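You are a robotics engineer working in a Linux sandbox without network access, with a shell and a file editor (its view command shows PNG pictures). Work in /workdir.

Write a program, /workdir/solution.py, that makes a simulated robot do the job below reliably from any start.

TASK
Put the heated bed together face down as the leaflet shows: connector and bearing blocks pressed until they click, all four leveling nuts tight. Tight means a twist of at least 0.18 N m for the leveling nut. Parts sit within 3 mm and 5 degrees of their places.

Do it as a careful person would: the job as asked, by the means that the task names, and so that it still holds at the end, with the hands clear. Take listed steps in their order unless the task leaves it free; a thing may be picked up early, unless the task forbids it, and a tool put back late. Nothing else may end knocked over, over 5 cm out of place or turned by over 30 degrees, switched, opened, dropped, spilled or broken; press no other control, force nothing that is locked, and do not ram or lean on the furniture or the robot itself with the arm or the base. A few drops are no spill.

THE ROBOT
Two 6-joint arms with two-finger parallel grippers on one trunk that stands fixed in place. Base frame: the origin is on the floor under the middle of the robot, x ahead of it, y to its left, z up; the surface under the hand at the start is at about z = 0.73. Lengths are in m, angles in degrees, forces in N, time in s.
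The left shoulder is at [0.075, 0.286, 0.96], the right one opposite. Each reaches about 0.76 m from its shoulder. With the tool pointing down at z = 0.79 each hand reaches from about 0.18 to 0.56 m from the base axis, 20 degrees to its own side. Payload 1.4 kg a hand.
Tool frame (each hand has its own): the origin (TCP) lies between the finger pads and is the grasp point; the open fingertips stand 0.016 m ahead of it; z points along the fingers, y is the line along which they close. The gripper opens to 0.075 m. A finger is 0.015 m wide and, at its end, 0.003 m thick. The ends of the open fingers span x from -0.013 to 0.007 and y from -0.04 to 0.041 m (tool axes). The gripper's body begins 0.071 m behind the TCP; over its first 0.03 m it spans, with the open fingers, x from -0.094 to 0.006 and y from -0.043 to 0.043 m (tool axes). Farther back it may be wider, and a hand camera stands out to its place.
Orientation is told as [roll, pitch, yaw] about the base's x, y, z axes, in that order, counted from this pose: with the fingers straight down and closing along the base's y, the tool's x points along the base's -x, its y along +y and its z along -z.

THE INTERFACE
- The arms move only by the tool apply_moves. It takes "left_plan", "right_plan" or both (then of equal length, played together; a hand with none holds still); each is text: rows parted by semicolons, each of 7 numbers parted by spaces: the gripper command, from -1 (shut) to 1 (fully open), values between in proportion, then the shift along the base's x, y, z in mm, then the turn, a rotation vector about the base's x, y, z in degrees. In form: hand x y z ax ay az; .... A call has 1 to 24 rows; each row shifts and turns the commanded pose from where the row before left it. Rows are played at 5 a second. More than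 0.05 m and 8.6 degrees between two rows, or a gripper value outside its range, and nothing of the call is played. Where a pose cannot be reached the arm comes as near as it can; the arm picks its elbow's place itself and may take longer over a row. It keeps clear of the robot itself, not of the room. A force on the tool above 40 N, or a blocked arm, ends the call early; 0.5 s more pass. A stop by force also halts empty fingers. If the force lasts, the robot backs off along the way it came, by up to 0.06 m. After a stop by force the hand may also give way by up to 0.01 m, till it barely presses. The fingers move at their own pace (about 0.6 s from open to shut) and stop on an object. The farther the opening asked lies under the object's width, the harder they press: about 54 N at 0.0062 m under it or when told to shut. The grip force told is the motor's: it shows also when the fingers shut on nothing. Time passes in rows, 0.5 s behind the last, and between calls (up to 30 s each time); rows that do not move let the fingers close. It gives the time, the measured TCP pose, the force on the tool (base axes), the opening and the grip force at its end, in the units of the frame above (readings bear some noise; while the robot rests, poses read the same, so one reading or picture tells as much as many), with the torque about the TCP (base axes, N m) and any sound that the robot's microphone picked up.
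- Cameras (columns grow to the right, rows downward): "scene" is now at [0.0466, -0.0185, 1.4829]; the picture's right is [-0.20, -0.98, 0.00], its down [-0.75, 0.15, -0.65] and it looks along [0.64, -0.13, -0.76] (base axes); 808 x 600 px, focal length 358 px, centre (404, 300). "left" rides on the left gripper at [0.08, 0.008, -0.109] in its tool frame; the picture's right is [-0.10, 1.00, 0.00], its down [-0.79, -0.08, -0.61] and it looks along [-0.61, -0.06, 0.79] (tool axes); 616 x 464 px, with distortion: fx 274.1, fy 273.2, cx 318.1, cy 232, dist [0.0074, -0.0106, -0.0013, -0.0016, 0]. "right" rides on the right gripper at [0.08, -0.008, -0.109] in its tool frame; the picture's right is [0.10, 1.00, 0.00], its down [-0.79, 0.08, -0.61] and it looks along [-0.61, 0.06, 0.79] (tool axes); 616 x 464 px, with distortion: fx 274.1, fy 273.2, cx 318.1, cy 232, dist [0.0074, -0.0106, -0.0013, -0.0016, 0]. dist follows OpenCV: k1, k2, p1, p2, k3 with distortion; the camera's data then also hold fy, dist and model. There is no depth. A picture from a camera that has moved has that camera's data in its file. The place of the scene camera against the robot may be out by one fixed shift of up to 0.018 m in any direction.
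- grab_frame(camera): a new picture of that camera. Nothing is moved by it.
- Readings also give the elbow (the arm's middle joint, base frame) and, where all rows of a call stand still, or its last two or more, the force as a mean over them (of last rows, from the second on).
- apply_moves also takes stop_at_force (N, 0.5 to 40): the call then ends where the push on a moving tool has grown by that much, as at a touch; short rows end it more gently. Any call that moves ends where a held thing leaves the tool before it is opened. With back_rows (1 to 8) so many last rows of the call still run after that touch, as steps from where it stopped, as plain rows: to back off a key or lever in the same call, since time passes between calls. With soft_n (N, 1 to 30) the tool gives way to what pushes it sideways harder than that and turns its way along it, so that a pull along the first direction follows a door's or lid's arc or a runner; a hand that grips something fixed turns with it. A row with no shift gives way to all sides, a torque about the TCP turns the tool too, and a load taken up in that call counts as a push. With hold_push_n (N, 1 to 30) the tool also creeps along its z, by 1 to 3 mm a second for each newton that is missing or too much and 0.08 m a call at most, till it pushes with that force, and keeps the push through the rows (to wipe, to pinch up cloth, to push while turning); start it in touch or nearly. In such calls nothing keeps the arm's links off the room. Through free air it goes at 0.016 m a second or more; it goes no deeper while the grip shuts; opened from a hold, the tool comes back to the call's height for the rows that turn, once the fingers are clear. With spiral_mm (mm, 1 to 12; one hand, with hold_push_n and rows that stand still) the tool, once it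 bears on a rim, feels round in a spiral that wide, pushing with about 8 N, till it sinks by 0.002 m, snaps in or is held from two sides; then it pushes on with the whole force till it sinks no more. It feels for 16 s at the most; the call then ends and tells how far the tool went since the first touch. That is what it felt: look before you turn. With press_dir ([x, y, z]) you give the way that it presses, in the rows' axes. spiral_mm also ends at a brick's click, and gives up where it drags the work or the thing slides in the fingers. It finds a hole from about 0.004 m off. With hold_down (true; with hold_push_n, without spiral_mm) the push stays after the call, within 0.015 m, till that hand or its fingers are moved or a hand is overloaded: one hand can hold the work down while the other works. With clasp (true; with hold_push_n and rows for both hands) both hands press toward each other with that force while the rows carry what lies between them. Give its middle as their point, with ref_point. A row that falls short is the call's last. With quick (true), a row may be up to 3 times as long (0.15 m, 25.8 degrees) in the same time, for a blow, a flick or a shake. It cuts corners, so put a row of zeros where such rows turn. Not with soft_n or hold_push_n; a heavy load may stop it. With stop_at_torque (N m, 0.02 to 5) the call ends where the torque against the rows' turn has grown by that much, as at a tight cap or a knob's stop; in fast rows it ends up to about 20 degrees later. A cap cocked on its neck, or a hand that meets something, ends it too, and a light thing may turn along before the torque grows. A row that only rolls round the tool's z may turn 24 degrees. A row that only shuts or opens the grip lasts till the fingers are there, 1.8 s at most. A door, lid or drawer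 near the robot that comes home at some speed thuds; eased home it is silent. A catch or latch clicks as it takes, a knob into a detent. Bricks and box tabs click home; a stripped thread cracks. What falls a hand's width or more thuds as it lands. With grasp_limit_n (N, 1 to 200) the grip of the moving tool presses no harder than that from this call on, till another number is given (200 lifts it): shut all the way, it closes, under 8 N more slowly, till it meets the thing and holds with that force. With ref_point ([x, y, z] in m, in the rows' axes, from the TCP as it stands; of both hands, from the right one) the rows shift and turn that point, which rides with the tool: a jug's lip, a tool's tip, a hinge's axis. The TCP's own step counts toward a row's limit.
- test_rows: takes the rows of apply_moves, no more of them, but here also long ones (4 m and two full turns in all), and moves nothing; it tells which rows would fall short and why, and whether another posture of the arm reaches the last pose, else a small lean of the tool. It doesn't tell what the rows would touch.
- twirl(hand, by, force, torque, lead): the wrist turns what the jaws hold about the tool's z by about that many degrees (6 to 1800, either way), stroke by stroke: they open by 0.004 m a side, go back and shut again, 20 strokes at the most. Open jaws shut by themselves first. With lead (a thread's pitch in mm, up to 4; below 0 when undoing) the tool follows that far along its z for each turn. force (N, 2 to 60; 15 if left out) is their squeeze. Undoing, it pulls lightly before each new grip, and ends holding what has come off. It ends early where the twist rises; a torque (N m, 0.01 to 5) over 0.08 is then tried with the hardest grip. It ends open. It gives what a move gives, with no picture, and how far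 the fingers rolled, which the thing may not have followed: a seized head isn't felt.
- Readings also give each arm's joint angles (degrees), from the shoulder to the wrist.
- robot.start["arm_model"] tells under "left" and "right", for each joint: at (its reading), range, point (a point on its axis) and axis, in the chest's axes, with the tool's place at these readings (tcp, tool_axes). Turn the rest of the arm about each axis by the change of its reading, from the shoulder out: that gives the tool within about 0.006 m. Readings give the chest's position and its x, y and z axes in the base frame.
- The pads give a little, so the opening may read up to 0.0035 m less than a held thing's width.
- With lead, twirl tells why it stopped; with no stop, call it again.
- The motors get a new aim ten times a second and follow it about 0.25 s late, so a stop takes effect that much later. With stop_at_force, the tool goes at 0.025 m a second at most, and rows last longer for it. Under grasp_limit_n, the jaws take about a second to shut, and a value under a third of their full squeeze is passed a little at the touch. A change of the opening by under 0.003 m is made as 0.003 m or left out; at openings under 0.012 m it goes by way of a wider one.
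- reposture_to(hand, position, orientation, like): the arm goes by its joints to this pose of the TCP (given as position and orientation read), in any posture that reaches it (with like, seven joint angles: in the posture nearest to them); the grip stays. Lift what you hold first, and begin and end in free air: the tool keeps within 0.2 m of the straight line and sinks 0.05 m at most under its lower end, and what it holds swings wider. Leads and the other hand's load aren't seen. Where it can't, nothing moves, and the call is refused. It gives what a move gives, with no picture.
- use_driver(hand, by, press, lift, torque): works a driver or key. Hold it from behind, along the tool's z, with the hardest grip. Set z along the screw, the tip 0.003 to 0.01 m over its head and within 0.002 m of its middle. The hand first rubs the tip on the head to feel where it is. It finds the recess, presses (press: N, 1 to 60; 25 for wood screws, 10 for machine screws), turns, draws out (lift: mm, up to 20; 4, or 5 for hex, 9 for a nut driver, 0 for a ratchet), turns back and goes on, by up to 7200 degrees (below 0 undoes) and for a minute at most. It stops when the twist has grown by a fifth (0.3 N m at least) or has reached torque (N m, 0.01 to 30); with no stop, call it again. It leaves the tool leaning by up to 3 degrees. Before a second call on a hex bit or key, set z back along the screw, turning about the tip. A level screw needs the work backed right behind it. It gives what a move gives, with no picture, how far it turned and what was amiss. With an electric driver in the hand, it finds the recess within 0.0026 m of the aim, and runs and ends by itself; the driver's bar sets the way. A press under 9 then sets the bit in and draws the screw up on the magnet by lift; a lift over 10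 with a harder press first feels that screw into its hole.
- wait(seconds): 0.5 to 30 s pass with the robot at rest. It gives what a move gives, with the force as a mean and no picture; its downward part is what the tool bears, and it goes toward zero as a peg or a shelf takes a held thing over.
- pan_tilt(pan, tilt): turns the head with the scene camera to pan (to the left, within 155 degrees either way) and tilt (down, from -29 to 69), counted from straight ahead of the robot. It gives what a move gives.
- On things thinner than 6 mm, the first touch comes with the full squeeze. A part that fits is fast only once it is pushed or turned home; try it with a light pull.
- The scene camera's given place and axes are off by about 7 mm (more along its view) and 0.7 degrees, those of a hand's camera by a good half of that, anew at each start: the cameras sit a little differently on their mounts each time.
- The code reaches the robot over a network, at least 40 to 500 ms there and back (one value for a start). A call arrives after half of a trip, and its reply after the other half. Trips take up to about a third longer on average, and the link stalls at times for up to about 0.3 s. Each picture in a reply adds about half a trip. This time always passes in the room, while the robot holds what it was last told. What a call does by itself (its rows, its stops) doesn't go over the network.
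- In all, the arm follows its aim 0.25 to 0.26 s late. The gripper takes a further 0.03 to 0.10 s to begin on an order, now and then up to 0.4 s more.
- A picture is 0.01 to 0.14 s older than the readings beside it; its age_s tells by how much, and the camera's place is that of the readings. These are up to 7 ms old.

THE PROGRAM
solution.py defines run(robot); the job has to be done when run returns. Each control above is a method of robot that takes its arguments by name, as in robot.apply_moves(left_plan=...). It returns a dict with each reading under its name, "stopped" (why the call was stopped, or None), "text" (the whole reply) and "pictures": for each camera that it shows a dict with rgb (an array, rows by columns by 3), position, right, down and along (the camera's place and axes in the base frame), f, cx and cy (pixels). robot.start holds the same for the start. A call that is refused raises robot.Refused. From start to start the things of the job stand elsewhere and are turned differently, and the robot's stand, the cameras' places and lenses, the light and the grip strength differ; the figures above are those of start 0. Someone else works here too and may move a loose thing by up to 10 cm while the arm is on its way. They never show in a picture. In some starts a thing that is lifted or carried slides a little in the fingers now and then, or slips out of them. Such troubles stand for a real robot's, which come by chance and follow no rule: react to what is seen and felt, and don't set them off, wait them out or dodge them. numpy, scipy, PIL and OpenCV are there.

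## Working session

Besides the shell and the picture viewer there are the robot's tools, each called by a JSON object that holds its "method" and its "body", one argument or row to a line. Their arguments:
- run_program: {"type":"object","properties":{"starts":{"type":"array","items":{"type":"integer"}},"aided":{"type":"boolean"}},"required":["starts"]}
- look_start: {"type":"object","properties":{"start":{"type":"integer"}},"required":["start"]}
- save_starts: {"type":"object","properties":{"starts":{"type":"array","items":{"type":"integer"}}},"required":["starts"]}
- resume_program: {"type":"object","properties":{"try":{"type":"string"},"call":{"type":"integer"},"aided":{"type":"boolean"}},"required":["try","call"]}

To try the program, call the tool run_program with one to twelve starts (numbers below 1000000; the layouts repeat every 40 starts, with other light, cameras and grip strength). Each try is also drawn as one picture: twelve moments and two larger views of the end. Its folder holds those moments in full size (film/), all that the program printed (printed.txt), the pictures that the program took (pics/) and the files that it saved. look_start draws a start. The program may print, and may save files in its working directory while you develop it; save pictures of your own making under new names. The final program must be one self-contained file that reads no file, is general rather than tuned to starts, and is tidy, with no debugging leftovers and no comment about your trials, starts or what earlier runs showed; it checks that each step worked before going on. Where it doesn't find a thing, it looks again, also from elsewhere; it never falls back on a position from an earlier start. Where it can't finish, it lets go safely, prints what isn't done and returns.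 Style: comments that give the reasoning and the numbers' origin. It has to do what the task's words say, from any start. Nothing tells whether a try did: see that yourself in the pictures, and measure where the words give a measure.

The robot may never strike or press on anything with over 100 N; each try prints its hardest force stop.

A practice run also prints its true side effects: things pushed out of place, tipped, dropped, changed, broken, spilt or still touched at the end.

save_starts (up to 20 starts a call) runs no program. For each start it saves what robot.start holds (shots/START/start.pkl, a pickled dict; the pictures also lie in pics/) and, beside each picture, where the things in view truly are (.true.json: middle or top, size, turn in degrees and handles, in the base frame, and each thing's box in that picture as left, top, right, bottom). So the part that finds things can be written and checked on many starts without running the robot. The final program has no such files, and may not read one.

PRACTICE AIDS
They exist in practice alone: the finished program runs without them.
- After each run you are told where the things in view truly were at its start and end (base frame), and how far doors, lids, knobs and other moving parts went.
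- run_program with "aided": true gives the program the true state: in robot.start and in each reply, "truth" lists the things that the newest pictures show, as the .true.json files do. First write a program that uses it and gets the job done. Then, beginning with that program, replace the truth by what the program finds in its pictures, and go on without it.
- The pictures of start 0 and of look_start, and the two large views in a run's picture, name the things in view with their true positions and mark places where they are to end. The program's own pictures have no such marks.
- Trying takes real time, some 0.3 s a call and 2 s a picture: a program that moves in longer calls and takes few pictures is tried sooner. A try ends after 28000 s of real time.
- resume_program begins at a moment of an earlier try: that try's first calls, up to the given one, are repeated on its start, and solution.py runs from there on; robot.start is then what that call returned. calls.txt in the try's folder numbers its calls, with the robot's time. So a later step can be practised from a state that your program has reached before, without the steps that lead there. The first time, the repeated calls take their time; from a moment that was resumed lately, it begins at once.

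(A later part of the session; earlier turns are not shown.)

{"method": "run_program", "body": {
  "starts": [5,19,24,25,28,30,9,11,16],
  "aided": true
}}

```text
start 5: the program ran to its end; ended at 980 s after 634 calls; force stops 0; side effects: none; picture: runs/033_start5/film.png
truly, at the start (base frame, m): heated bed plate middle [0.492, -0.124, 0.76], turned -92.0 degrees; strain relief middle [0.371, 0.093, 0.748], turned 92.0 degrees; tall bed spacer middle [0.255, 0.019, 0.739], turned 125.0 degrees; tall bed spacer middle [0.396, 0.042, 0.751], turned -82.0 degrees; short bed spacer middle [0.312, 0.211, 0.748], turned 15.0 degrees; tall bed spacer middle [0.279, -0.019, 0.739], turned 162.0 degrees; bed carriage middle [0.502, 0.115, 0.756], turned -90.0 degrees; heater connector middle [0.295, 0.137, 0.748], turned -35.0 degrees; linear bearing block middle [0.271, -0.27, 0.748], turned 97.0 degrees; linear bearing block middle [0.548, -0.312, 0.754], turned 104.0 degrees; leveling nut middle [0.494, -0.284, 0.748], turned -178.0 degrees; leveling nut middle [0.548, -0.4, 0.748], turned 22.0 degrees; leveling nut middle [0.272, -0.173, 0.74], turned -36.0 degrees; leveling nut middle [0.344, -0.397, 0.748], turned 90.0 degrees; green work board middle [0.44, -0.1, 0.74], turned -90.0 degrees
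truly, at the end (base frame, m): heated bed plate middle [0.432, -0.115, 0.76], turned -87.0 degrees; strain relief middle [0.5, -0.068, 0.755], turned -87.0 degrees; tall bed spacer middle [0.375, -0.062, 0.758], turned 85.0 degrees; tall bed spacer middle [0.491, -0.166, 0.758], turned -118.0 degrees; short bed spacer middle [0.485, -0.057, 0.76], turned 28.0 degrees; tall bed spacer middle [0.38, -0.172, 0.758], turned 26.0 degrees; bed carriage middle [0.432, -0.115, 0.772], turned -87.0 degrees; heater connector middle [0.493, -0.117, 0.76], turned 92.0 degrees; linear bearing block middle [0.433, -0.137, 0.784], turned 93.0 degrees; linear bearing block middle [0.431, -0.093, 0.784], turned 93.0 degrees; leveling nut middle [0.494, -0.284, 0.748], turned -178.0 degrees; leveling nut middle [0.548, -0.4, 0.748], turned 22.0 degrees; leveling nut middle [0.271, -0.173, 0.736], turned -33.0 degrees; leveling nut middle [0.344, -0.397, 0.748], turned 90.0 degrees; green work board middle [0.44, -0.1, 0.74], turned -90.0 degrees; orange cloth middle [0.428, 0.416, 0.748], its own corners [[0.534, 0.439, 0.731], [0.427, 0.446, 0.731], [0.362, 0.346, 0.744], [0.47, 0.471, 0.732]], 25% lying open
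enough

start 19: the program ran to its end; ended at 2448 s after 1306 calls; force stops 0; side effects: none; picture: runs/033_start19/film.png
truly, at the start (base frame, m): heated bed plate middle [0.512, 0.019, 0.76], turned 100.0 degrees; strain relief middle [0.411, 0.19, 0.748], turned -137.0 degrees; tall bed spacer middle [0.332, 0.321, 0.739], turned -175.0 degrees; tall bed spacer middle [0.329, 0.138, 0.738], turned 90.0 degrees; short bed spacer middle [0.451, 0.363, 0.736], turned 35.0 degrees; tall bed spacer middle [0.414, 0.26, 0.751], turned -176.0 degrees; bed carriage middle [0.552, 0.215, 0.756], turned -90.0 degrees; heater connector middle [0.325, -0.226, 0.736], turned -121.0 degrees; linear bearing block middle [0.3, -0.066, 0.742], turned -98.0 degrees; linear bearing block middle [0.629, -0.231, 0.754], turned -43.0 degrees; leveling nut middle [0.363, -0.021, 0.748], turned -13.0 degrees; leveling nut middle [0.425, -0.232, 0.748], turned -22.0 degrees; leveling nut middle [0.569, -0.162, 0.748], turned 102.0 degrees; leveling nut middle [0.432, -0.319, 0.748], turned -83.0 degrees; green work board middle [0.49, 0.0, 0.74], turned -90.0 degrees
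truly, at the end (base frame, m): heated bed plate middle [0.44, 0.01, 0.76], turned 109.0 degrees; strain relief middle [0.388, -0.054, 0.755], turned 110.0 degrees; tall bed spacer middle [0.475, 0.08, 0.758], turned -142.0 degrees; tall bed spacer middle [0.511, -0.024, 0.758], turned 76.0 degrees; short bed spacer middle [0.406, -0.06, 0.76], turned -103.0 degrees; tall bed spacer middle [0.37, 0.044, 0.758], turned 178.0 degrees; bed carriage middle [0.441, 0.01, 0.772], turned -71.0 degrees; heater connector middle [0.382, -0.005, 0.76], turned -72.0 degrees; linear bearing block middle [0.3, -0.066, 0.742], turned -98.0 degrees; linear bearing block middle [0.629, -0.231, 0.754], turned -43.0 degrees; leveling nut middle [0.364, -0.174, 0.748], turned -37.0 degrees; leveling nut middle [0.425, -0.232, 0.748], turned -22.0 degrees; leveling nut middle [0.569, -0.162, 0.748], turned 102.0 degrees; leveling nut middle [0.432, -0.319, 0.748], turned -83.0 degrees; orange cloth middle [0.478, 0.516, 0.748], its own corners [[0.584, 0.539, 0.731], [0.477, 0.545, 0.731], [0.412, 0.446, 0.743], [0.52, 0.571, 0.732]], 25% lying open; green work board middle [0.49, 0.0, 0.74], turned -90.0 degrees
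truly, parts that move: spool scale tare button slides from 0 (shut) to 2 (open) mm: -0 at the start, -0 to -0 on the way, -0 at the end
enough

start 24: the program ran to its end; ended at 1114 s after 717 calls; force stops 0; side effects: none; picture: runs/033_start24/film.png
truly, at the start (base frame, m): heated bed plate middle [0.397, -0.06, 0.76], turned -124.0 degrees; strain relief middle [0.57, 0.044, 0.748], turned 34.0 degrees; tall bed spacer middle [0.731, 0.066, 0.751], turned 107.0 degrees; tall bed spacer middle [0.508, 0.061, 0.751], turned -163.0 degrees; short bed spacer middle [0.521, 0.231, 0.736], turned 4.0 degrees; tall bed spacer middle [0.617, -0.105, 0.751], turned 166.0 degrees; bed carriage middle [0.684, -0.026, 0.756], turned -135.0 degrees; heater connector middle [0.573, -0.04, 0.748], turned -20.0 degrees; linear bearing block middle [0.513, -0.164, 0.754], turned 18.0 degrees; linear bearing block middle [0.407, -0.412, 0.754], turned -30.0 degrees; leveling nut middle [0.472, -0.322, 0.748], turned -59.0 degrees; leveling nut middle [0.358, -0.351, 0.748], turned 82.0 degrees; leveling nut middle [0.338, -0.205, 0.748], turned -135.0 degrees; leveling nut middle [0.27, -0.332, 0.748], turned 158.0 degrees; green work board middle [0.488, -0.134, 0.74], turned -135.0 degrees; heated bed leaflet middle [0.68, -0.358, 0.863], turned -137.0 degrees
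truly, at the end (base frame, m): heated bed plate middle [0.397, -0.061, 0.76], turned -124.0 degrees; strain relief middle [0.479, -0.065, 0.755], turned -125.0 degrees; tall bed spacer middle [0.731, 0.067, 0.751], turned 107.0 degrees; tall bed spacer middle [0.32, -0.075, 0.758], turned 174.0 degrees; short bed spacer middle [0.474, -0.047, 0.76], turned -61.0 degrees; tall bed spacer middle [0.411, -0.138, 0.758], turned 179.0 degrees; bed carriage middle [0.396, -0.061, 0.772], turned -124.0 degrees; heater connector middle [0.443, -0.099, 0.76], turned -124.0 degrees; linear bearing block middle [0.408, -0.043, 0.783], turned -123.0 degrees; linear bearing block middle [0.384, -0.079, 0.784], turned 54.0 degrees; leveling nut middle [0.472, -0.322, 0.748], turned -59.0 degrees; leveling nut middle [0.359, -0.351, 0.748], turned 82.0 degrees; leveling nut middle [0.338, -0.205, 0.748], turned -135.0 degrees; leveling nut middle [0.27, -0.332, 0.748], turned 158.0 degrees; green work board middle [0.488, -0.134, 0.74], turned -135.0 degrees; heated bed leaflet middle [0.68, -0.358, 0.863], turned -137.0 degrees
enough

start 25: the program ran to its end; ended at 1010 s after 537 calls; force stops 0; side effects: none; picture: runs/033_start25/film.png
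truly, at the start (base frame, m): heated bed plate middle [0.555, 0.1, 0.76], turned -90.0 degrees; strain relief middle [0.496, 0.31, 0.748], turned -171.0 degrees; tall bed spacer middle [0.401, 0.383, 0.751], turned -18.0 degrees; tall bed spacer middle [0.405, 0.258, 0.751], turned 17.0 degrees; short bed spacer middle [0.311, 0.371, 0.736], turned 177.0 degrees; tall bed spacer middle [0.432, 0.173, 0.751], turned 73.0 degrees; bed carriage middle [0.602, 0.315, 0.756], turned -90.0 degrees; heater connector middle [0.438, 0.365, 0.748], turned -129.0 degrees; linear bearing block middle [0.353, -0.091, 0.742], turned 87.0 degrees; linear bearing block middle [0.508, -0.186, 0.754], turned -87.0 degrees; leveling nut middle [0.423, 0.114, 0.748], turned 5.0 degrees; leveling nut middle [0.644, -0.17, 0.748], turned -25.0 degrees; leveling nut middle [0.676, 0.049, 0.748], turned 154.0 degrees; leveling nut middle [0.385, -0.159, 0.746], turned 62.0 degrees; green work board middle [0.54, 0.1, 0.74], turned -90.0 degrees; orange cloth middle [0.528, 0.616, 0.748], its own corners [[0.634, 0.639, 0.731], [0.527, 0.646, 0.731], [0.462, 0.546, 0.744], [0.57, 0.671, 0.732]], 25% lying open
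truly, at the end (base frame, m): heated bed plate middle [0.465, 0.148, 0.76], turned -86.0 degrees; strain relief middle [0.532, 0.196, 0.755], turned -85.0 degrees; tall bed spacer middle [0.406, 0.199, 0.758], turned -58.0 degrees; tall bed spacer middle [0.524, 0.096, 0.758], turned 8.0 degrees; tall bed spacer middle [0.413, 0.089, 0.758], turned 89.0 degrees; bed carriage middle [0.465, 0.148, 0.772], turned -86.0 degrees; heater connector middle [0.526, 0.147, 0.76], turned 92.0 degrees; linear bearing block middle [0.464, 0.17, 0.784], turned 94.0 degrees; linear bearing block middle [0.466, 0.126, 0.784], turned -86.0 degrees; leveling nut middle [0.312, 0.082, 0.736], turned -55.0 degrees; leveling nut middle [0.644, -0.17, 0.748], turned -25.0 degrees; leveling nut middle [0.422, -0.027, 0.748], turned 132.0 degrees; green work board middle [0.54, 0.1, 0.74], turned -90.0 degrees; orange cloth middle [0.528, 0.616, 0.748], its own corners [[0.634, 0.639, 0.731], [0.527, 0.646, 0.731], [0.462, 0.546, 0.744], [0.57, 0.671, 0.732]], 25% lying open; heated bed leaflet middle [0.853, 0.117, 0.863], turned -88.0 degrees
enough

start 28: the program ran to its end; ended at 1093 s after 705 calls; force stops 0; side effects: none; picture: runs/033_start28/film.png
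truly, at the start (base frame, m): heated bed plate middle [0.455, 0.0, 0.76], turned -90.0 degrees; strain relief middle [0.394, 0.14, 0.748], turned 113.0 degrees; tall bed spacer middle [0.296, 0.284, 0.751], turned 153.0 degrees; tall bed spacer middle [0.451, 0.105, 0.751], turned -2.0 degrees; short bed spacer middle [0.206, 0.263, 0.736], turned 88.0 degrees; tall bed spacer middle [0.354, 0.254, 0.751], turned 108.0 degrees; bed carriage middle [0.502, 0.215, 0.756], turned -90.0 degrees; heater connector middle [0.368, 0.22, 0.748], turned 38.0 degrees; linear bearing block middle [0.538, -0.137, 0.754], turned -133.0 degrees; linear bearing block middle [0.346, -0.319, 0.754], turned 57.0 degrees; leveling nut middle [0.305, -0.002, 0.748], turned 50.0 degrees; leveling nut middle [0.5, -0.219, 0.748], turned 46.0 degrees; leveling nut middle [0.372, -0.167, 0.748], turned -50.0 degrees; leveling nut middle [0.531, -0.316, 0.748], turned 143.0 degrees; orange cloth middle [0.428, 0.516, 0.748], its own corners [[0.534, 0.539, 0.731], [0.427, 0.546, 0.731], [0.362, 0.446, 0.744], [0.47, 0.571, 0.732]], 25% lying open; green work board middle [0.44, 0.0, 0.74], turned -90.0 degrees
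truly, at the end (base frame, m): heated bed plate middle [0.431, -0.009, 0.76], turned -88.0 degrees; strain relief middle [0.499, 0.036, 0.755], turned -90.0 degrees; tall bed spacer middle [0.374, 0.045, 0.758], turned 160.0 degrees; tall bed spacer middle [0.487, -0.062, 0.758], turned 12.0 degrees; short bed spacer middle [0.484, 0.047, 0.76], turned -123.0 degrees; tall bed spacer middle [0.378, -0.066, 0.758], turned 76.0 degrees; bed carriage middle [0.43, -0.009, 0.772], turned -89.0 degrees; heater connector middle [0.491, -0.013, 0.76], turned 91.0 degrees; linear bearing block middle [0.429, 0.013, 0.784], turned -88.0 degrees; linear bearing block middle [0.431, -0.031, 0.784], turned 92.0 degrees; leveling nut middle [0.305, -0.002, 0.748], turned 50.0 degrees; leveling nut middle [0.5, -0.219, 0.748], turned 46.0 degrees; leveling nut middle [0.372, -0.167, 0.748], turned -50.0 degrees; leveling nut middle [0.531, -0.316, 0.748], turned 143.0 degrees; green work board middle [0.44, 0.0, 0.74], turned -90.0 degrees; orange cloth middle [0.428, 0.516, 0.748], its own corners [[0.534, 0.539, 0.731], [0.427, 0.546, 0.731], [0.362, 0.446, 0.744], [0.47, 0.571, 0.732]], 25% lying open
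enough

start 30: the program ran to its end; ended at 1024 s after 615 calls; force stops 0; side effects: none; picture: runs/033_start30/film.png
truly, at the start (base frame, m): heated bed plate middle [0.455, 0.0, 0.76], turned -90.0 degrees; strain relief middle [0.281, 0.241, 0.744], turned 46.0 degrees; tall bed spacer middle [0.265, 0.089, 0.739], turned -40.0 degrees; tall bed spacer middle [0.336, 0.072, 0.751], turned -176.0 degrees; short bed spacer middle [0.444, 0.317, 0.748], turned 71.0 degrees; tall bed spacer middle [0.497, 0.11, 0.751], turned 34.0 degrees; bed carriage middle [0.502, 0.215, 0.756], turned -90.0 degrees; heater connector middle [0.338, 0.203, 0.748], turned 80.0 degrees; linear bearing block middle [0.34, -0.007, 0.754], turned -136.0 degrees; linear bearing block middle [0.54, -0.244, 0.754], turned 12.0 degrees; leveling nut middle [0.517, -0.168, 0.748], turned 51.0 degrees; leveling nut middle [0.336, -0.313, 0.748], turned -11.0 degrees; leveling nut middle [0.571, -0.078, 0.748], turned 173.0 degrees; leveling nut middle [0.318, -0.227, 0.748], turned 7.0 degrees; green work board middle [0.44, 0.0, 0.74], turned -90.0 degrees
truly, at the end (base frame, m): heated bed plate middle [0.417, -0.031, 0.76], turned -81.0 degrees; strain relief middle [0.479, 0.023, 0.755], turned -81.0 degrees; tall bed spacer middle [0.354, 0.014, 0.758], turned -132.0 degrees; tall bed spacer middle [0.371, -0.094, 0.758], turned 163.0 degrees; tall bed spacer middle [0.481, -0.077, 0.758], turned 10.0 degrees; bed carriage middle [0.416, -0.03, 0.772], turned -81.0 degrees; heater connector middle [0.477, -0.026, 0.76], turned 99.0 degrees; linear bearing block middle [0.42, -0.052, 0.784], turned -81.0 degrees; linear bearing block middle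 [0.413, -0.009, 0.784], turned 99.0 degrees; leveling nut middle [0.517, -0.168, 0.748], turned 51.0 degrees; leveling nut middle [0.336, -0.313, 0.748], turned -11.0 degrees; leveling nut middle [0.571, -0.078, 0.748], turned 173.0 degrees; leveling nut middle [0.318, -0.227, 0.748], turned 7.0 degrees; green work board middle [0.44, 0.0, 0.74], turned -90.0 degrees; orange cloth middle [0.428, 0.516, 0.748], its own corners [[0.534, 0.539, 0.731], [0.427, 0.546, 0.731], [0.362, 0.446, 0.744], [0.47, 0.571, 0.732]], 25% lying open; heated bed leaflet middle [0.741, -0.098, 0.863], turned -95.0 degrees
enough

start 9: the program ran to its end; ended at 1700 s after 849 calls; force stops 0; side effects: none; picture: runs/033_start9/film.png
truly, at the start (base frame, m): heated bed plate middle [0.659, -0.107, 0.76], turned -100.0 degrees; strain relief middle [0.532, 0.043, 0.748], turned 14.0 degrees; tall bed spacer middle [0.497, 0.24, 0.751], turned -91.0 degrees; tall bed spacer middle [0.432, 0.055, 0.738], turned 88.0 degrees; short bed spacer middle [0.381, -0.003, 0.736], turned 5.0 degrees; tall bed spacer middle [0.561, 0.116, 0.751], turned -136.0 degrees; bed carriage middle [0.656, 0.108, 0.756], turned -91.0 degrees; heater connector middle [0.485, -0.031, 0.748], turned 148.0 degrees; linear bearing block middle [0.497, -0.123, 0.754], turned 33.0 degrees; linear bearing block middle [0.642, -0.342, 0.754], turned 57.0 degrees; leveling nut middle [0.486, -0.249, 0.748], turned 112.0 degrees; leveling nut middle [0.471, -0.403, 0.748], turned 97.0 degrees; leveling nut middle [0.552, -0.288, 0.748], turned -92.0 degrees; orange cloth middle [0.578, 0.416, 0.748], its own corners [[0.684, 0.439, 0.731], [0.577, 0.445, 0.731], [0.512, 0.346, 0.744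], [0.62, 0.471, 0.732]], 25% lying open; hex key middle [0.54, 0.72, 0.862], turned -90.0 degrees; green work board middle [0.589, -0.106, 0.74], turned -91.0 degrees
truly, at the end (base frame, m): heated bed plate middle [0.497, -0.263, 0.76], turned -81.0 degrees; strain relief middle [0.56, -0.21, 0.755], turned -83.0 degrees; tall bed spacer middle [0.434, -0.216, 0.758], turned 40.0 degrees; tall bed spacer middle [0.45, -0.325, 0.758], turned 131.0 degrees; bed carriage middle [0.497, -0.263, 0.772], turned -82.0 degrees; heater connector middle [0.557, -0.258, 0.76], turned 98.0 degrees; linear bearing block middle [0.5, -0.285, 0.784], turned -82.0 degrees; linear bearing block middle [0.494, -0.241, 0.784], turned 97.0 degrees; leveling nut middle [0.354, 0.067, 0.736], turned 171.0 degrees; leveling nut middle [0.471, -0.403, 0.748], turned 97.0 degrees; leveling nut middle [0.367, -0.173, 0.736], turned -61.0 degrees; leveling nut middle [0.62, -0.403, 0.748], turned 40.0 degrees; green work board middle [0.589, -0.106, 0.74], turned -91.0 degrees; orange cloth middle [0.578, 0.416, 0.748], its own corners [[0.684, 0.439, 0.731], [0.577, 0.445, 0.731], [0.512, 0.346, 0.744], [0.62, 0.471, 0.732]], 25% lying open; heated bed leaflet middle [0.876, -0.114, 0.863], turned -86.0 degrees; red parts tray middle [0.63, 0.64, 0.873], turned -90.0 degrees
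enough

start 11: the program ran to its end; ended at 1559 s after 859 calls; force stops 0; side effects: hotbed block2 on the floor; picture: runs/033_start11/film.png
truly, at the start (base frame, m): heated bed plate middle [0.578, -0.022, 0.76], turned -160.0 degrees; strain relief middle [0.478, 0.154, 0.748], turned 13.0 degrees; tall bed spacer middle [0.373, 0.388, 0.739], turned -68.0 degrees; tall bed spacer middle [0.423, 0.233, 0.751], turned 76.0 degrees; short bed spacer middle [0.333, 0.141, 0.736], turned 42.0 degrees; tall bed spacer middle [0.418, 0.104, 0.751], turned 161.0 degrees; bed carriage middle [0.603, 0.216, 0.756], turned -90.0 degrees; heater connector middle [0.42, 0.149, 0.748], turned -159.0 degrees; linear bearing block middle [0.426, -0.013, 0.754], turned -140.0 degrees; linear bearing block middle [0.357, -0.272, 0.743], turned -32.0 degrees; leveling nut middle [0.439, -0.139, 0.748], turned -70.0 degrees; leveling nut middle [0.463, -0.318, 0.748], turned -145.0 degrees; leveling nut middle [0.35, -0.064, 0.736], turned -48.0 degrees; leveling nut middle [0.67, -0.289, 0.748], turned -57.0 degrees; green work board middle [0.542, 0.001, 0.74], turned -90.0 degrees
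truly, at the end (base frame, m): heated bed plate middle [0.488, -0.18, 0.76], turned -165.0 degrees; strain relief middle [0.548, -0.236, 0.755], turned -166.0 degrees; tall bed spacer middle [0.526, -0.112, 0.758], turned -116.0 degrees; tall bed spacer middle [0.42, -0.141, 0.758], turned 9.0 degrees; bed carriage middle [0.487, -0.18, 0.772], turned -165.0 degrees; heater connector middle [0.498, -0.239, 0.76], turned -166.0 degrees; linear bearing block middle [0.508, -0.174, 0.784], turned -165.0 degrees; leveling nut middle [0.327, 0.025, 0.736], turned -38.0 degrees; leveling nut middle [0.463, -0.318, 0.748], turned -145.0 degrees; leveling nut middle [0.35, -0.064, 0.736], turned -48.0 degrees; leveling nut middle [0.67, -0.289, 0.748], turned -57.0 degrees; green work board middle [0.542, 0.001, 0.74], turned -90.0 degrees; orange cloth middle [0.528, 0.516, 0.748], its own corners [[0.634, 0.539, 0.731], [0.527, 0.545, 0.731], [0.462, 0.446, 0.744], [0.57, 0.571, 0.732]], 25% lying open; heated bed leaflet middle [0.846, 0.045, 0.863], turned -96.0 degrees; red parts tray middle [0.58, 0.74, 0.873], turned -90.0 degrees
enough

start 16: the program ran to its end; ended at 1440 s after 809 calls; force stops 0; side effects: none; picture: runs/033_start16/film.png
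truly, at the start (base frame, m): heated bed plate middle [0.505, -0.05, 0.76], turned -90.0 degrees; strain relief middle [0.443, 0.076, 0.748], turned -14.0 degrees; tall bed spacer middle [0.299, -0.003, 0.739], turned -19.0 degrees; tall bed spacer middle [0.457, 0.132, 0.751], turned -132.0 degrees; short bed spacer middle [0.261, 0.299, 0.736], turned 83.0 degrees; tall bed spacer middle [0.342, 0.21, 0.751], turned 169.0 degrees; bed carriage middle [0.552, 0.165, 0.756], turned -90.0 degrees; heater connector middle [0.299, 0.031, 0.736], turned 130.0 degrees; linear bearing block middle [0.555, -0.215, 0.754], turned 35.0 degrees; linear bearing block middle [0.502, -0.362, 0.754], turned 27.0 degrees; leveling nut middle [0.333, -0.228, 0.745], turned 177.0 degrees; leveling nut middle [0.588, -0.325, 0.748], turned 107.0 degrees; leveling nut middle [0.352, -0.088, 0.748], turned 18.0 degrees; leveling nut middle [0.419, -0.36, 0.748], turned -101.0 degrees; green work board middle [0.49, -0.05, 0.74], turned -90.0 degrees; orange cloth middle [0.478, 0.466, 0.748], its own corners [[0.584, 0.489, 0.731], [0.477, 0.495, 0.731], [0.412, 0.396, 0.744], [0.52, 0.521, 0.732]], 25% lying open
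truly, at the end (base frame, m): heated bed plate middle [0.433, -0.046, 0.76], turned -90.0 degrees; strain relief middle [0.503, -0.003, 0.755], turned -91.0 degrees; tall bed spacer middle [0.488, -0.101, 0.758], turned -68.0 degrees; tall bed spacer middle [0.378, -0.101, 0.758], turned -170.0 degrees; short bed spacer middle [0.488, 0.009, 0.76], turned -177.0 degrees; tall bed spacer middle [0.378, 0.009, 0.758], turned 125.0 degrees; bed carriage middle [0.432, -0.046, 0.772], turned -90.0 degrees; heater connector middle [0.493, -0.051, 0.76], turned -90.0 degrees; linear bearing block middle [0.432, -0.024, 0.784], turned 90.0 degrees; linear bearing block middle [0.432, -0.068, 0.784], turned 90.0 degrees; leveling nut middle [0.326, -0.228, 0.74], turned 177.0 degrees; leveling nut middle [0.588, -0.325, 0.748], turned 107.0 degrees; leveling nut middle [0.448, -0.222, 0.748], turned -77.0 degrees; leveling nut middle [0.419, -0.36, 0.748], turned -101.0 degrees; green work board middle [0.49, -0.05, 0.74], turned -90.0 degrees; orange cloth middle [0.478, 0.466, 0.748], its own corners [[0.584, 0.489, 0.731], [0.477, 0.495, 0.731], [0.412, 0.396, 0.744], [0.52, 0.521, 0.732]], 25% lying open
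enough
```

```bash
cd /workdir; cat tmp/mock2.txt | cut -c1-260; cat lg.sh; for s in 5 19 24 25 28 30 9 11 16; do echo "--- $s"; grep -E "TROUBLE|SKIP|CRASH|END" runs/033_start$s/log.txt | cut -c1-220; done
```

```text
0 aside:leve3 DRAG relir2 conn~r9 connr2 shorl4 tallr2 tallr3 tall~l7 tallr1 carrl5 blocr2 blocr2 nutr2 [r17/180] nutr3 [r17/170] nutr1 [r17/180] nutr2 [r17/180] | 2400s calls 1106 pics 251 cpu 34
Traceback (most recent call last):
  File "/workdir/tmp/mock.py", line 127, in <module>
    with contextlib.redirect_stdout(None if not VERB else sys.stdout): run(r)
                                                                       ~~~^^^
  File "<string>", line 2646, in run
  File "<string>", line 2631, in assemble
  File "/workdir/tmp/mock.py", line 16, in checkpoint
    if sum('TROUBLE' in o for o in OUT)>1: raise KeyError('two troubles')
                                           ^^^^^^^^^^^^^^^^^^^^^^^^^^^^^^
KeyError: 'two troubles'
1 DRAG relir3 
   TROUBLE(the strain relief does not go on; assemble do mount put_on fit_relief start_on) relir3 
   TROUBLE(the strain relief does not go on; assemble do mount put_on fit_relief start_on) | 986s calls 435 pics 172 cpu 15
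Traceback (most recent call last):
  File "/workdir/tmp/mock.py", line 127, in <module>
    with contextlib.redirect_stdout(None if not VERB else sys.stdout): run(r)
                                                                       ~~~^^^
  File "<string>", line 2646, in run
  File "<string>", line 2631, in assemble
  File "/workdir/tmp/mock.py", line 16, in checkpoint
    if sum('TROUBLE' in o for o in OUT)>1: raise KeyError('two troubles')
                                           ^^^^^^^^^^^^^^^^^^^^^^^^^^^^^^
KeyError: 'two troubles'
2 aside:bear2 DRAG relir4 
   TROUBLE(the strain relief does not go on; assemble do mount put_on fit_relief start_on) relir5 
   TROUBLE(the strain relief does not go on; assemble do mount put_on fit_relief start_on) | 1025s calls 477 pics 187 cpu 19
3 aside:stra4 DRAG relil2 conn~l8 connl2 shorl2 talll1 tall~l7 talll1 tall~l8 talll1 carrl3 blocl2 blocr2 nutl1 [l12/180] nutl2 [l17/150] nutr1 
   HIT(-1 row 0/22 at [460.4  68.3 767.5] ['take', 'use', 'park']) [l12/180] nutr2 [l17/180] | 2343s calls 1056 pics 234 cpu 32
6 aside:tall2 aside:leve3 DRAG relil3 conn~l11 conn~r8 connr2 shorl2 talll1 talll1 tall~l8 talll2 carrl3 blocr1 blocr1 nutr2 [r17/170] nutl1 [l12/180] nutr2 [l17/140] nutr1 [r17/140] | 2339s calls 1030 pics 233 cpu 40
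7 aside:bear2 DRAG relil2 conn~l8 connl2 shorl2 talll1 tallr1 talll2 carrl1 blocr1 blocr1 nutl1 [l17/180] nutl2 [l17/170] nutr1 [r17/170] nutr1 [r12/180] | 2314s calls 1042 pics 232 cpu 30
8 DRAG relil2 conn~l9 connl2 shorl1 tallr1 talll1 talll1 carrl1 blocr1 blocr1 nutr2 [l12/180] nutr1 [r12/180] nutr1 [r12/180] nutr1 [l12/180] | 2284s calls 1032 pics 233 cpu 23
10 aside:bear2 DRAG relir3 conn~l10 connl2 shorl3 tallr1 talll1 talll1 carrl1 blocr1 blocr1 nutr1 [r12/180] nutr1 [r12/180] nutr1 [r12/180] nutr1 [l17/160] | 2373s calls 1089 pics 252 cpu 28
11 aside:leve3 DRAG reli~l5 relir2 conn~l9 connr2 shorr2 tallr1 talll2 talll3 carrl4 blocr1 bloc~r6 blocr1 nutr1 [r17/160] nutr1 [r12/180] nutr1 [r12/180] nutr2 [r17/160] 
   HIT(-1 row 0/19 at [ 495.9 -166.4  768.4] ['<module>', 'run', 'park']) | 2398s calls 1081 pics 238 cpu 34
12 aside:leve3 aside:leve3 DRAG relir4 
   TROUBLE(the strain relief does not go on; assemble do mount put_on fit_relief start_on) aside:stra10 relil3 conn~l9 connr2 shorl2 tallr1 tallr3 talll2 carrl3 blocr1 blocr6 nutr1 [r12/180] nutr1 [r17/150] nutr1 
   HIT(-1 row 0/20 at [471.4 -99.2 768.5] ['take', 'take', 'hover_over']) [r17/180] nutr1 [r17/170] | 2648s calls 1216 pics 304 cpu 45
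13 (+block) aside:leve3 DRAG reli~l6 relir3 conn~l12 conn~l8 connr2 shorl2 tallr1 tallr1 tallr1 carrl2 blocr1 blocr4 nutr2 [r17/160] nutr1 [r17/170] nutr1 [r12/180] nutr1 [r17/180] | 2431s calls 1123 pics 254 cpu 35
14 aside:stra3 aside:leve3 DRAG relil3 conn~r8 connr2 shorl4 talll1 talll1 talll1 carrl1 blocr3 blocr1 nutr2 [r17/150] nutl2 [r17/170] nutr1 [l17/180] nutr2 [l17/170] | 2290s calls 1013 pics 219 cpu 32
Traceback (most recent call last):
  File "/workdir/tmp/mock.py", line 127, in <module>
    with contextlib.redirect_stdout(None if not VERB else sys.stdout): run(r)
                                                                       ~~~^^^
  File "<string>", line 2646, in run
  File "<string>", line 2621, in assemble
  File "/workdir/tmp/mock.py", line 105, in calibrate
    t=g('work board'); T=pose(rot_z(rad(t['yaw'])),(*t['centre'][:2],BOARD_Z)); c.board=T if T[0,1]>0 else T@pose(rot_z(np.pi))
  File "/workdir/tmp/mock.py", line 103, in <lambda>
    tr=list(seen.values()); g=lambda s:[t for t in tr if s in t['name']][0]
                                       ~~~~~~~~~~~~~~~~~~~~~~~~~~~~~~~~~^^^
IndexError: list index out of range
15  | 0s calls 0 pics 0 cpu 0
16 aside:leve3 DRAG relir3 conn~r11 conn~r8 connr2 shorl3 tallr1 talll1 talll1 carrl1 blocr1 blocr1 nutr4 [r17/170] nutr1 [r17/180] nutr1 [r12/180] nutr1 [r12/180] | 2279s calls 1014 pics 223 cpu 30
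17 aside:conn3 aside:leve3 DRAG relil4 conn~r8 connr2 shorr3 talll1 talll1 talll1 carrl1 blocr1 bloc~r9 blocr1 nutr1 [r17/170] nutr1 [r12/180] nutl1 [l17/180] nutr2 [l17/170] | 2328s calls 1040 pics 232 cpu 35
18 aside:tall2 aside:conn3 DRAG relil3 conn~l8 connl2 shorr1 talll2 tallr1 tallr1 carrl1 blocl1 blocr1 nutl1 [r12/180] nutl2 [l17/170] nutr1 [r17/170] nutr1 [r17/180] | 2353s calls 1052 pics 229 cpu 33
20 aside:tall2 aside:leve3 DRAG reli~l5 relir3 conn~l8 connl2 shorl1 talll1 talll1 talll1 carrl1 blocl1 blocr2 nutr1 [l12/180] nutr2 [l17/180] nutr3 [l12/180] nutr2 [l17/170] 
   HIT(-1 row 0/21 at [445.5  74.4 770.6] ['<module>', 'run', 'park']) | 2417s calls 1090 pics 247 cpu 37
22 aside:bear2 DRAG relil2 conn~l8 connl2 shorl1 talll1 tall~r9 tallr5 tall~l10 tall~l7 talll1 carrl1 blocl1 blocr2 nutl1 [l17/160] nutr1 [l12/180] nutl2 [l17/170] nutr3 [l12/180] 
   LIMIT([ 49.  79.  18.  52. -26. -37.] ['use', 'park', 'travel', 'glide']) | 2455s calls 1100 pics 243 cpu 35
23 aside:bear2 aside:leve3 DRAG relil3 conn~r8 connr2 shorl4 tallr1 tallr1 talll3 carrl4 blocr1 blocr1 nutr1 [r12/180] nutr1 [r17/170] nutr1 
   HIT(-1 row 0/20 at [ 470.1 -129.4  772.2] ['take', 'take', 'hover_over']) [r17/160] nutr1 
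   HIT(-2 row 0/24 at [ 500.6 -223.8  770.4] ['take', 'take', 'hover_over']) [r12/180] | 2256s calls 997 pics 210 cpu 31
Traceback (most recent call last):
  File "/workdir/tmp/mock.py", line 127, in <module>
    with contextlib.redirect_stdout(None if not VERB else sys.stdout): run(r)
                                                                       ~~~^^^
  File "<string>", line 2646, in run
  File "<string>", line 2631, in assemble
  File "/workdir/tmp/mock.py", line 16, in checkpoint
    if sum('TROUBLE' in o for o in OUT)>1: raise KeyError('two troubles')
                                           ^^^^^^^^^^^^^^^^^^^^^^^^^^^^^^
KeyError: 'two troubles'
26 aside:bear2 aside:leve3 aside:leve3 aside:leve3 DRAG reli~l6 relir3 
   TROUBLE(the strain relief does not go on; assemble do mount put_on fit_relief start_on) relir3 
   TROUBLE(the strain relief does not go on; assemble do mount put_on fit_relief start_on) | 1244s calls 579 pics 217 cpu 35
27 DRAG relir3 conn~l11 conn~r7 connr2 shorr1 talll1 talll1 talll2 carrl1 blocr1 bloc~l9 blocl5 nutr1 [r17/170] nutr2 [r17/180] nutr1 [r12/180] nutr1 [l17/160] | 2291s calls 1024 pics 221 cpu 30
29 aside:bear2 DRAG reli~l5 relir2 conn~l11 conn~l8 connr2 shorl3 tallr2 talll2 talll3 carrl3 blocr1 bloc~l4 blocr1 nutr2 [r17/150] nutr1 [r17/170] nutr1 
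   HIT(-1 row 0/18 at [ 486.6 -204.7  773.2] ['take', 'take', 'hover_over']) [r17/170] nutr1 [r17/170] | 2372s calls 1059 pics 229 cpu 35
32 aside:bear2 aside:leve3 aside:leve3 aside:leve3 DRAG reli~l5 relir2 conn~r8 connr2 shorl3 tallr1 talll2 tall~r7 tallr1 carrl3 blocr1 blocr1 nutr1 [r17/140] nutr2 [r12/180] nutr1 [r17/180] nutl1 [r17/170] | 2462s calls 1091 pics 247 cpu 49
33 aside:tall2 DRAG relil2 
   TROUBLE(the strain relief does not go on; assemble do mount put_on fit_relief start_on) relil4 conn~l8 connl2 shorl1 talll1 tallr1 talll1 carrl1 blocr1 blocr2 nutl1 [l17/180] nutr2 [l17/170] nutr1 [r17/150] nutr1 [r12/180] | 2584s calls 1186 pics 298 cpu 36
34 aside:bear2 DRAG relil3 conn~l8 connl2 shorl2 talll1 talll1 talll2 carrl1 blocr1 blocr1 nutr1 [r12/180] nutr2 [r12/180] nutr1 [l12/180] nut~r8 nutr4 [r17/170] | 2258s calls 1004 pics 218 cpu 32
35 aside:stra3 DRAG relil4 conn~l8 connl2 shorl1 tallr3 talll1 talll1 carrl1 blocr1 blocr1 nutr3 [l12/180] nutr1 [r17/170] nutr2 [r12/180] nutr1 [l12/180] | 2345s calls 1065 pics 242 cpu 29
36 (+block) aside:bear2 aside:leve3 DRAG relir3 conn~l10 connr2 shorl3 tallr1 tallr1 tallr1 carrl2 blocr1 blocr1 nutr1 [r17/160] nutr1 [r17/180] nutr1 [r12/180] nutr1 [r17/180] | 2372s calls 1088 pics 250 cpu 37
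37 aside:leve3 DRAG relir3 conn~r10 connr2 shorl4 tallr1 tallr1 talll5 carrl3 blocr1 blocr1 nutr1 [r17/170] nutr1 
   HIT(-1 row 0/18 at [ 472.  -135.5  772.1] ['take', 'take', 'hover_over']) [r12/180] nutr1 [r12/180] nutr2 [r12/180] | 2352s calls 1068 pics 239 cpu 31
38 aside:leve3 DRAG relil2 conn~l8 connl2 shorl2 tallr1 tallr1 talll2 carrl1 blocr2 blocr1 nutl3 [l17/170] nutr1 [r12/180] nutr3 [r12/180] nutr1 [l17/170] | 2306s calls 1049 pics 230 cpu 32
#!/bin/bash
grep -v "^   look\|^spots\|^examine\|^  take\|^  shut" /workdir/runs/$1/log.txt | cut -c1-${2:-200}
--- 5
TROUBLE it found no way there; nothing moved 199.1 assemble survey examine look_at travel anchor g call _answer
END 634 980.1 cpu 52.71
--- 19
TROUBLE the carriage did not stay in its place @ do do 961.7 assemble do
TROUBLE the bed plate is not to be made out 998.9 assemble take_stock check_plate
TROUBLE no grip brings the tall spacer to its place @ do do mount choose_carry 1260.6 assemble do
TROUBLE no short spacer is found @ do do mount choose_carry 1526.6 assemble do
TROUBLE no short spacer is found @ do do mount choose_carry 1826.2 assemble do
SKIP 2
TROUBLE no short spacer is found @ do do mount choose_carry 2109.6 assemble do
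END 1306 2447.5 cpu 183.06
--- 24
TROUBLE no grip brings the tall spacer to its place @ do do mount choose_carry 737.1 assemble do
TROUBLE no grip brings the tall spacer to its place @ do do mount choose_carry 787.6 assemble do
SKIP 5
TROUBLE no grip brings the tall spacer to its place @ do do mount choose_carry 833.3 assemble do
TROUBLE the right arm was stopped on its way: stopped in row 6 (right hand): the held thing left the tool; the commanded pose is now the measured one @ do do mount put_on travel travel 975.2 assemble do
END 717 1114.2 cpu 59.02
--- 25
END 537 1010.1 cpu 53.51
--- 28
TROUBLE the bearing block does not go on @ do do mount put_on fit_block start_on 991.4 assemble do
END 705 1093.3 cpu 70.21
--- 30
TROUBLE the connector is no longer where it was @ do do mount take 499.2 assemble do
END 615 1024.2 cpu 59.26
--- 9
TROUBLE the tall spacer is no longer where it was @ do do mount take 966.9 assemble do
END 849 1699.7 cpu 90.53
--- 11
TROUBLE the bearing block is not where it was set down @ do do mount set_down 1310.0 assemble do
TROUBLE no bearing block is found @ do do mount choose_carry 1406.9 assemble do
SKIP 8
TROUBLE no bearing block is found @ do do mount choose_carry 1477.8 assemble do
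END 859 1558.8 cpu 93.2
--- 16
TROUBLE the leveling nut is no longer where it was 267.3 assemble make_room take
TROUBLE the leveling nut is not where it was set down 399.5 assemble make_room set_down
END 809 1440.1 cpu 75.56
```

```bash
cd /workdir; grep -n "" runs/033_start11/log.txt | sed -n '/bearing block/,$p' | awk -F: '{print}' | grep -v "spots" | tail -75 | cut -c1-260
```

```text
190:   look 0.74 63  moved [0. 0. 0. 0. 0. 0.] 0 #566 TRUE-mine [ 0.6 -0.3  0.8] tilt 6 yaw -0
191:  try 1024.3 looks 4 miss [-0.5  0.1  0.   0.7 -6.6 -0.8] height -1.2
192:   look 0.73 52 S moved [0. 0. 0. 0. 0. 0.] 0 #570 TRUE-mine [ 0.4 -0.7  0. ] tilt 7 yaw 0
193:  at [-0.8 -0.9 24.1  1.2 -7.  -1.4] read [-1.1  0.5 22.5] [0.9, -0.4, 0.4]
194:   depth fix [ 0.4 -0.4 -0.1]
195:   look 0.73 42 S moved [0. 0. 0. 0. 0. 0.] 1 #572 TRUE-mine [-0.4  0.5  0.8] tilt 8 yaw 0
196:  at [ 1.3 -0.4 20.3  1.4 -7.3 -1.4] read [-0.2  0.6 18.6] [-0.4, 1.5, 3.2]
197:   look 0.71 47 S moved [0. 0. 0. 0. 0. 0.] 1 #574 TRUE-mine [-0.7  0.5  1.5] tilt 8 yaw 0
198:  at [ 1.5 -0.2 19.6  1.3 -7.5 -1.4] read [ 0.1  0.7 17.7] [-2.2, 2.0, 7.8]
199:  in place? tall spacer 0.78 [-0.3  0.3  0.7  0.8 -2.   0. ] 80 #578 TRUE-mine [ 0.3 -0.   1. ] tilt 0 yaw 0
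200:SAVED c06_578 call 578 cpu 55.84
201:===== 1044.7 carriage final cost 3.59 left from [596.2 209.3 755.4] 0.09 to [ 476.4 -189.9  766. ] 0.0 tilts 35.93 36.0 [-55.   47.3  10.3] 22.0 [-50.  59.  67.  19. -13. -21.]
202:  take carriage 0.57 [ 0.2  1.2 -0.6  0.3  0.2  0.4] 0 open 50.0 room 6.0 gap [  1.6   2.5 -22.9   0.4   0.3   0.5] #581 TRUE-mine [ 1.2 -3.5  1.2] tilt 0 yaw -1
203:  take carriage 0.56 [ 2.7 -0.   1.4  0.2 -0.3  0.1] 0 open 50.0 room 6.0 gap [3.4 0.1 1.8 0.6 2.1 0.2] #597 TRUE-mine [-1.5 -3.5 -0.2] tilt 0 yaw -1
204:  shut 21.4 22.0 29.8
205:   look 0.53 0  moved [-1.5  0.3 -0.3  0.   0.1  0.1] 0 #601 TRUE-mine [-0.3 -4.2  0.2] tilt 0 yaw -0
206:   look 0.65 102  moved [0. 0. 0. 0. 0. 0.] 1 #604 TRUE-mine [-0.3  1.7  1.1] tilt 2 yaw -0
207:   look 0.42 66  moved [ 0.  -0.   0.6  0.3 -0.7  0. ] 0 #614 TRUE-mine [-1.1  2.1  2.7] tilt 2 yaw 1
208:   look 0.62 70  moved [-0.   0.   1.2  0.2 -1.   0.2] 0 #624 TRUE-mine [-0.7  1.6  1.4] tilt 5 yaw 0
209:   look 0.64 46  moved [0. 0. 0. 0. 0. 0.] 0 #632 TRUE-mine [-0.  -0.1  0.7] tilt 6 yaw 0
210:  try 1124.9 looks 4 miss [-71.2 -12.1   0.   -0.9   5.8   0.7] height 0.29
211:   look 0.54 50 S moved [0. 0. 0. 0. 0. 0.] 0 #636 TRUE-mine [-0.1 -0.8  1.4] tilt 4 yaw -0
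212:  at [-66.6 -11.3  11.7  -0.5   4.6   0.3] read [-68.1 -11.8   9.2] [-1.3, 1.6, 3.6]
213:   look 0.56 51  moved [0. 0. 0. 0. 0. 0.] 1 #638 TRUE-mine [ 0.7 -0.7  1.2] tilt 4 yaw -1
214:   look 0.68 50  moved [0. 0. 0. 0. 0. 0.] 0 #648 TRUE-mine [0.1 1.6 1.1] tilt 2 yaw 0
215:   look 0.64 48  moved [0. 0. 0. 0. 0. 0.] 0 #656 TRUE-mine [0.3 1.8 0.8] tilt 3 yaw -0
216:   look 0.6 47  moved [0. 0. 0. 0. 0. 0.] 0 #664 TRUE-mine [-1.5  1.8  1.2] tilt 5 yaw -1
217:  try 1173.4 looks 4 miss [ 0.5  0.8  0.   2.3 -3.9  1.7] height -0.18
218:   look 0.62 None S moved [0. 0. 0. 0. 0. 0.] 0 #668 TRUE-mine [-1.4  1.6  2. ] tilt 5 yaw -1
219:  at [ 1.1  0.3  6.   2.6 -4.1  1.2] read [1.1 0.3 6. ] [-1.2, 1.6, 2.3]
220:   depth fix [-0.4  0.7  0.1]
221:  in place? carriage 0.63 [0.1 0.4 0.3 0.1 0.1 0.4] 190 #672 TRUE-mine [0. 0. 1.] tilt 0 yaw 1
222:SAVED c07_672 call 672 cpu 60.45
223:===== 838.3 bearing block final cost 1.12 right from [414.5 -16.7 754.2] 0.5 to [ 495.  -182.5  768. ] 0.0 tilts 5.89 6.0 [-0.  -0.6 20. ] 26.0 [ 13.  48.  80.  48.  -5. -86.]
224:  take bearing block 0.65 [ 0.5 -2.2 -0.5 -0.4 -0.4 -0.3] 47 open 54.0 room 12.7 gap [ -0.3  -3.  -27.9  -0.5  -0.3  -0.2] #677 TRUE-mine [-0.7 -0.6  0.3] tilt 0 yaw 1
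225:  take bearing block 0.58 [-1.9  3.4 -0.2  0.2  0.2  0.8] 0 open 54.0 room 12.7 gap [-1.   3.1  0.3  1.   0.7  0.1] #683 TRUE-mine [ 1.3 -3.9  0.6] tilt 0 yaw -0
226:  shut 25.4 26.0 34.4
227:   look 0.67 0  moved [ 0.2  0.1 -0.3  0.4  0.6 -0. ] 0 #687 TRUE-mine [ 0.6 -3.1  1.9] tilt 0 yaw 0
228:   look 0.69 155  moved [0. 0. 0. 0. 0. 0.] 1 #691 TRUE-mine [-0.   0.4  0.9] tilt 0 yaw 1
229:   look 0.58 154  moved [0. 0. 0. 0. 0. 0.] 0 #697 TRUE-mine [-0.3  0.9  1.5] tilt 1 yaw 0
230:   look 0.45 161  moved [0. 0. 0. 0. 0. 0.] 0 #699 TRUE-mine [ 0.2  0.8 -0.5] tilt 3 yaw 0
231:   look 0.46 153  moved [0. 0. 0. 0. 0. 0.] 0 #702 TRUE-mine [-0.1 -0.  -1.1] tilt 3 yaw -0
232:  try 1239.0 looks 4 miss [-0.2  0.1  0.   0.6  0.3  0.3] height 2.59
233:   look 0.44 155 S moved [0. 0. 0. 0. 0. 0.] 0 #706 TRUE-mine [-0.9  0.5 -0.9] tilt 3 yaw 0
234:  at [-0.9  0.   3.4  0.5  0.2 -0.4] read [-0.5 -1.   2.4] [-1.9, -0.9, 4.0]
235:   depth fix [ 0.2 -0.5 -0.6]
236:  press 10 True [1.9, -0.4, 13.5] [-0.   0.3  0.1 -0.2 -0.1  0.2] []
237:TEXT #708 1252.1 apply_moves ['heard: snap']
238:  press 16 True [3.5, 0.4, 16.5] [-0.   0.5  0.4 -0.5  0.2  0.2] ['snap']
239:SAVED c08_711 call 711 cpu 65.07
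240:===== 1257.1 bearing block  cost 7.07 right from [ 343.1 -276.6  742.8] 89.77 to [ 310.3 -324.4  743. ] 90.0 tilts 5.78 6.0 [ 6.   0.  14.6] 32.0 [ -2.  20. 142.  14.   6.  94.]
241:  take bearing block 0.71 [ 0.9 -0.2 -1.   0.5  0.7 -1.3] 122 open 60.0 room 12.25 gap [  3.1  -0.9 -28.7   0.6   0.5  -1.3] #714 TRUE-mine [-1.   0.1  1.1] tilt 90 yaw 6
242:  take bearing block 0.58 [-0.2 -0.1 -0.1 -0.   0.2  0.7] 105 open 60.0 room 12.25 gap [1.  1.2 0.7 0.9 0.2 0.9] #718 TRUE-mine [-0.6  0.4  1.2] tilt 90 yaw -0
243:  shut 31.6 32.0 34.0
244:   look 0.59 107  moved [ 1.   0.7 -0.5 -0.   0.1 -0.1] 0 #723 TRUE-mine [-1.7  0.1  1.9] tilt 90 yaw 35
245:   look 0.56 98  moved [0. 0. 0. 0. 0. 0.] 1 #727 TRUE-mine [ 0.  -0.9  1.4] tilt 90 yaw -41
246:  set [-6.5  2.9 -2.1 -0.2  1.3  0.4]
247:TEXT #733 1295.8 apply_moves ['heard: thud']
248:examine bearing block False 0.05 [ 303.8 -334.   741. ] [ 314.7 -330.9  723.3] tilt 90.39 #738 TRUE-mine [178.9 153.   60.7] tilt 0 yaw -44
249:examine bearing block True 0.03 [ 303.8 -334.   741. ] [ 303.  -354.2  723.5] tilt 0.18 #740 TRUE-mine [190.4 176.4  60.5] tilt 0 yaw -43
250:TROUBLE the bearing block is not where it was set down @ do do mount set_down 1310.0 assemble do
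251:  in place? carriage 0.66 [-0.1  0.3 -0.4  0.1  0.4  0.4] 173 #748 TRUE-mine [-1.  0.  1.] tilt 0 yaw -0
253:examine bearing block False 0.06 [ 512.5 -160.   752. ] [ 515.9 -168.7  758.2] tilt 90.18 #766 TRUE-mine [-21.9 -10.7  25.8] tilt 0 yaw 73
254:examine bearing block True 0.47 [ 512.5 -160.   752. ] [ 499.4 -178.5  776.9] tilt 89.38 #768 TRUE-mine [-5.6 -0.8  7.1] tilt 0 yaw 72
258:SAVED c08_782 call 782 cpu 83.18
259:TROUBLE no bearing block is found @ do do mount choose_carry 1406.9 assemble do
260:  in place? carriage 0.65 [-0.1  0.  -0.1 -0.1  0.3  0.3] 178 #789 TRUE-mine [-1.  0.  1.] tilt 0 yaw 0
265:SAVED c08_818 call 818 cpu 85.42
266:SKIP 8
267:TROUBLE no bearing block is found @ do do mount choose_carry 1477.8 assemble do
268:  in place? carriage 0.67 [-0.1 -0.  -0.1 -0.2  0.3  0.3] 177 #825 TRUE-mine [-1.  0.  1.] tilt 0 yaw -0
272:examine bearing block False 0.05 [ 510. -160.  752.] [ 510.2 -164.   765.2] tilt 89.93 #857 TRUE-mine [-16.3 -15.7  18.8] tilt 0 yaw 64
273:examine bearing block True 0.56 [ 510. -160.  752.] [ 497.1 -180.8  778.4] tilt 16.86 #859 TRUE-mine [-3.4  1.2  5.6] tilt 0 yaw -6
275:SAVED c09_859 call 859 cpu 93.2
276:END 859 1558.8 cpu 93.2
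```

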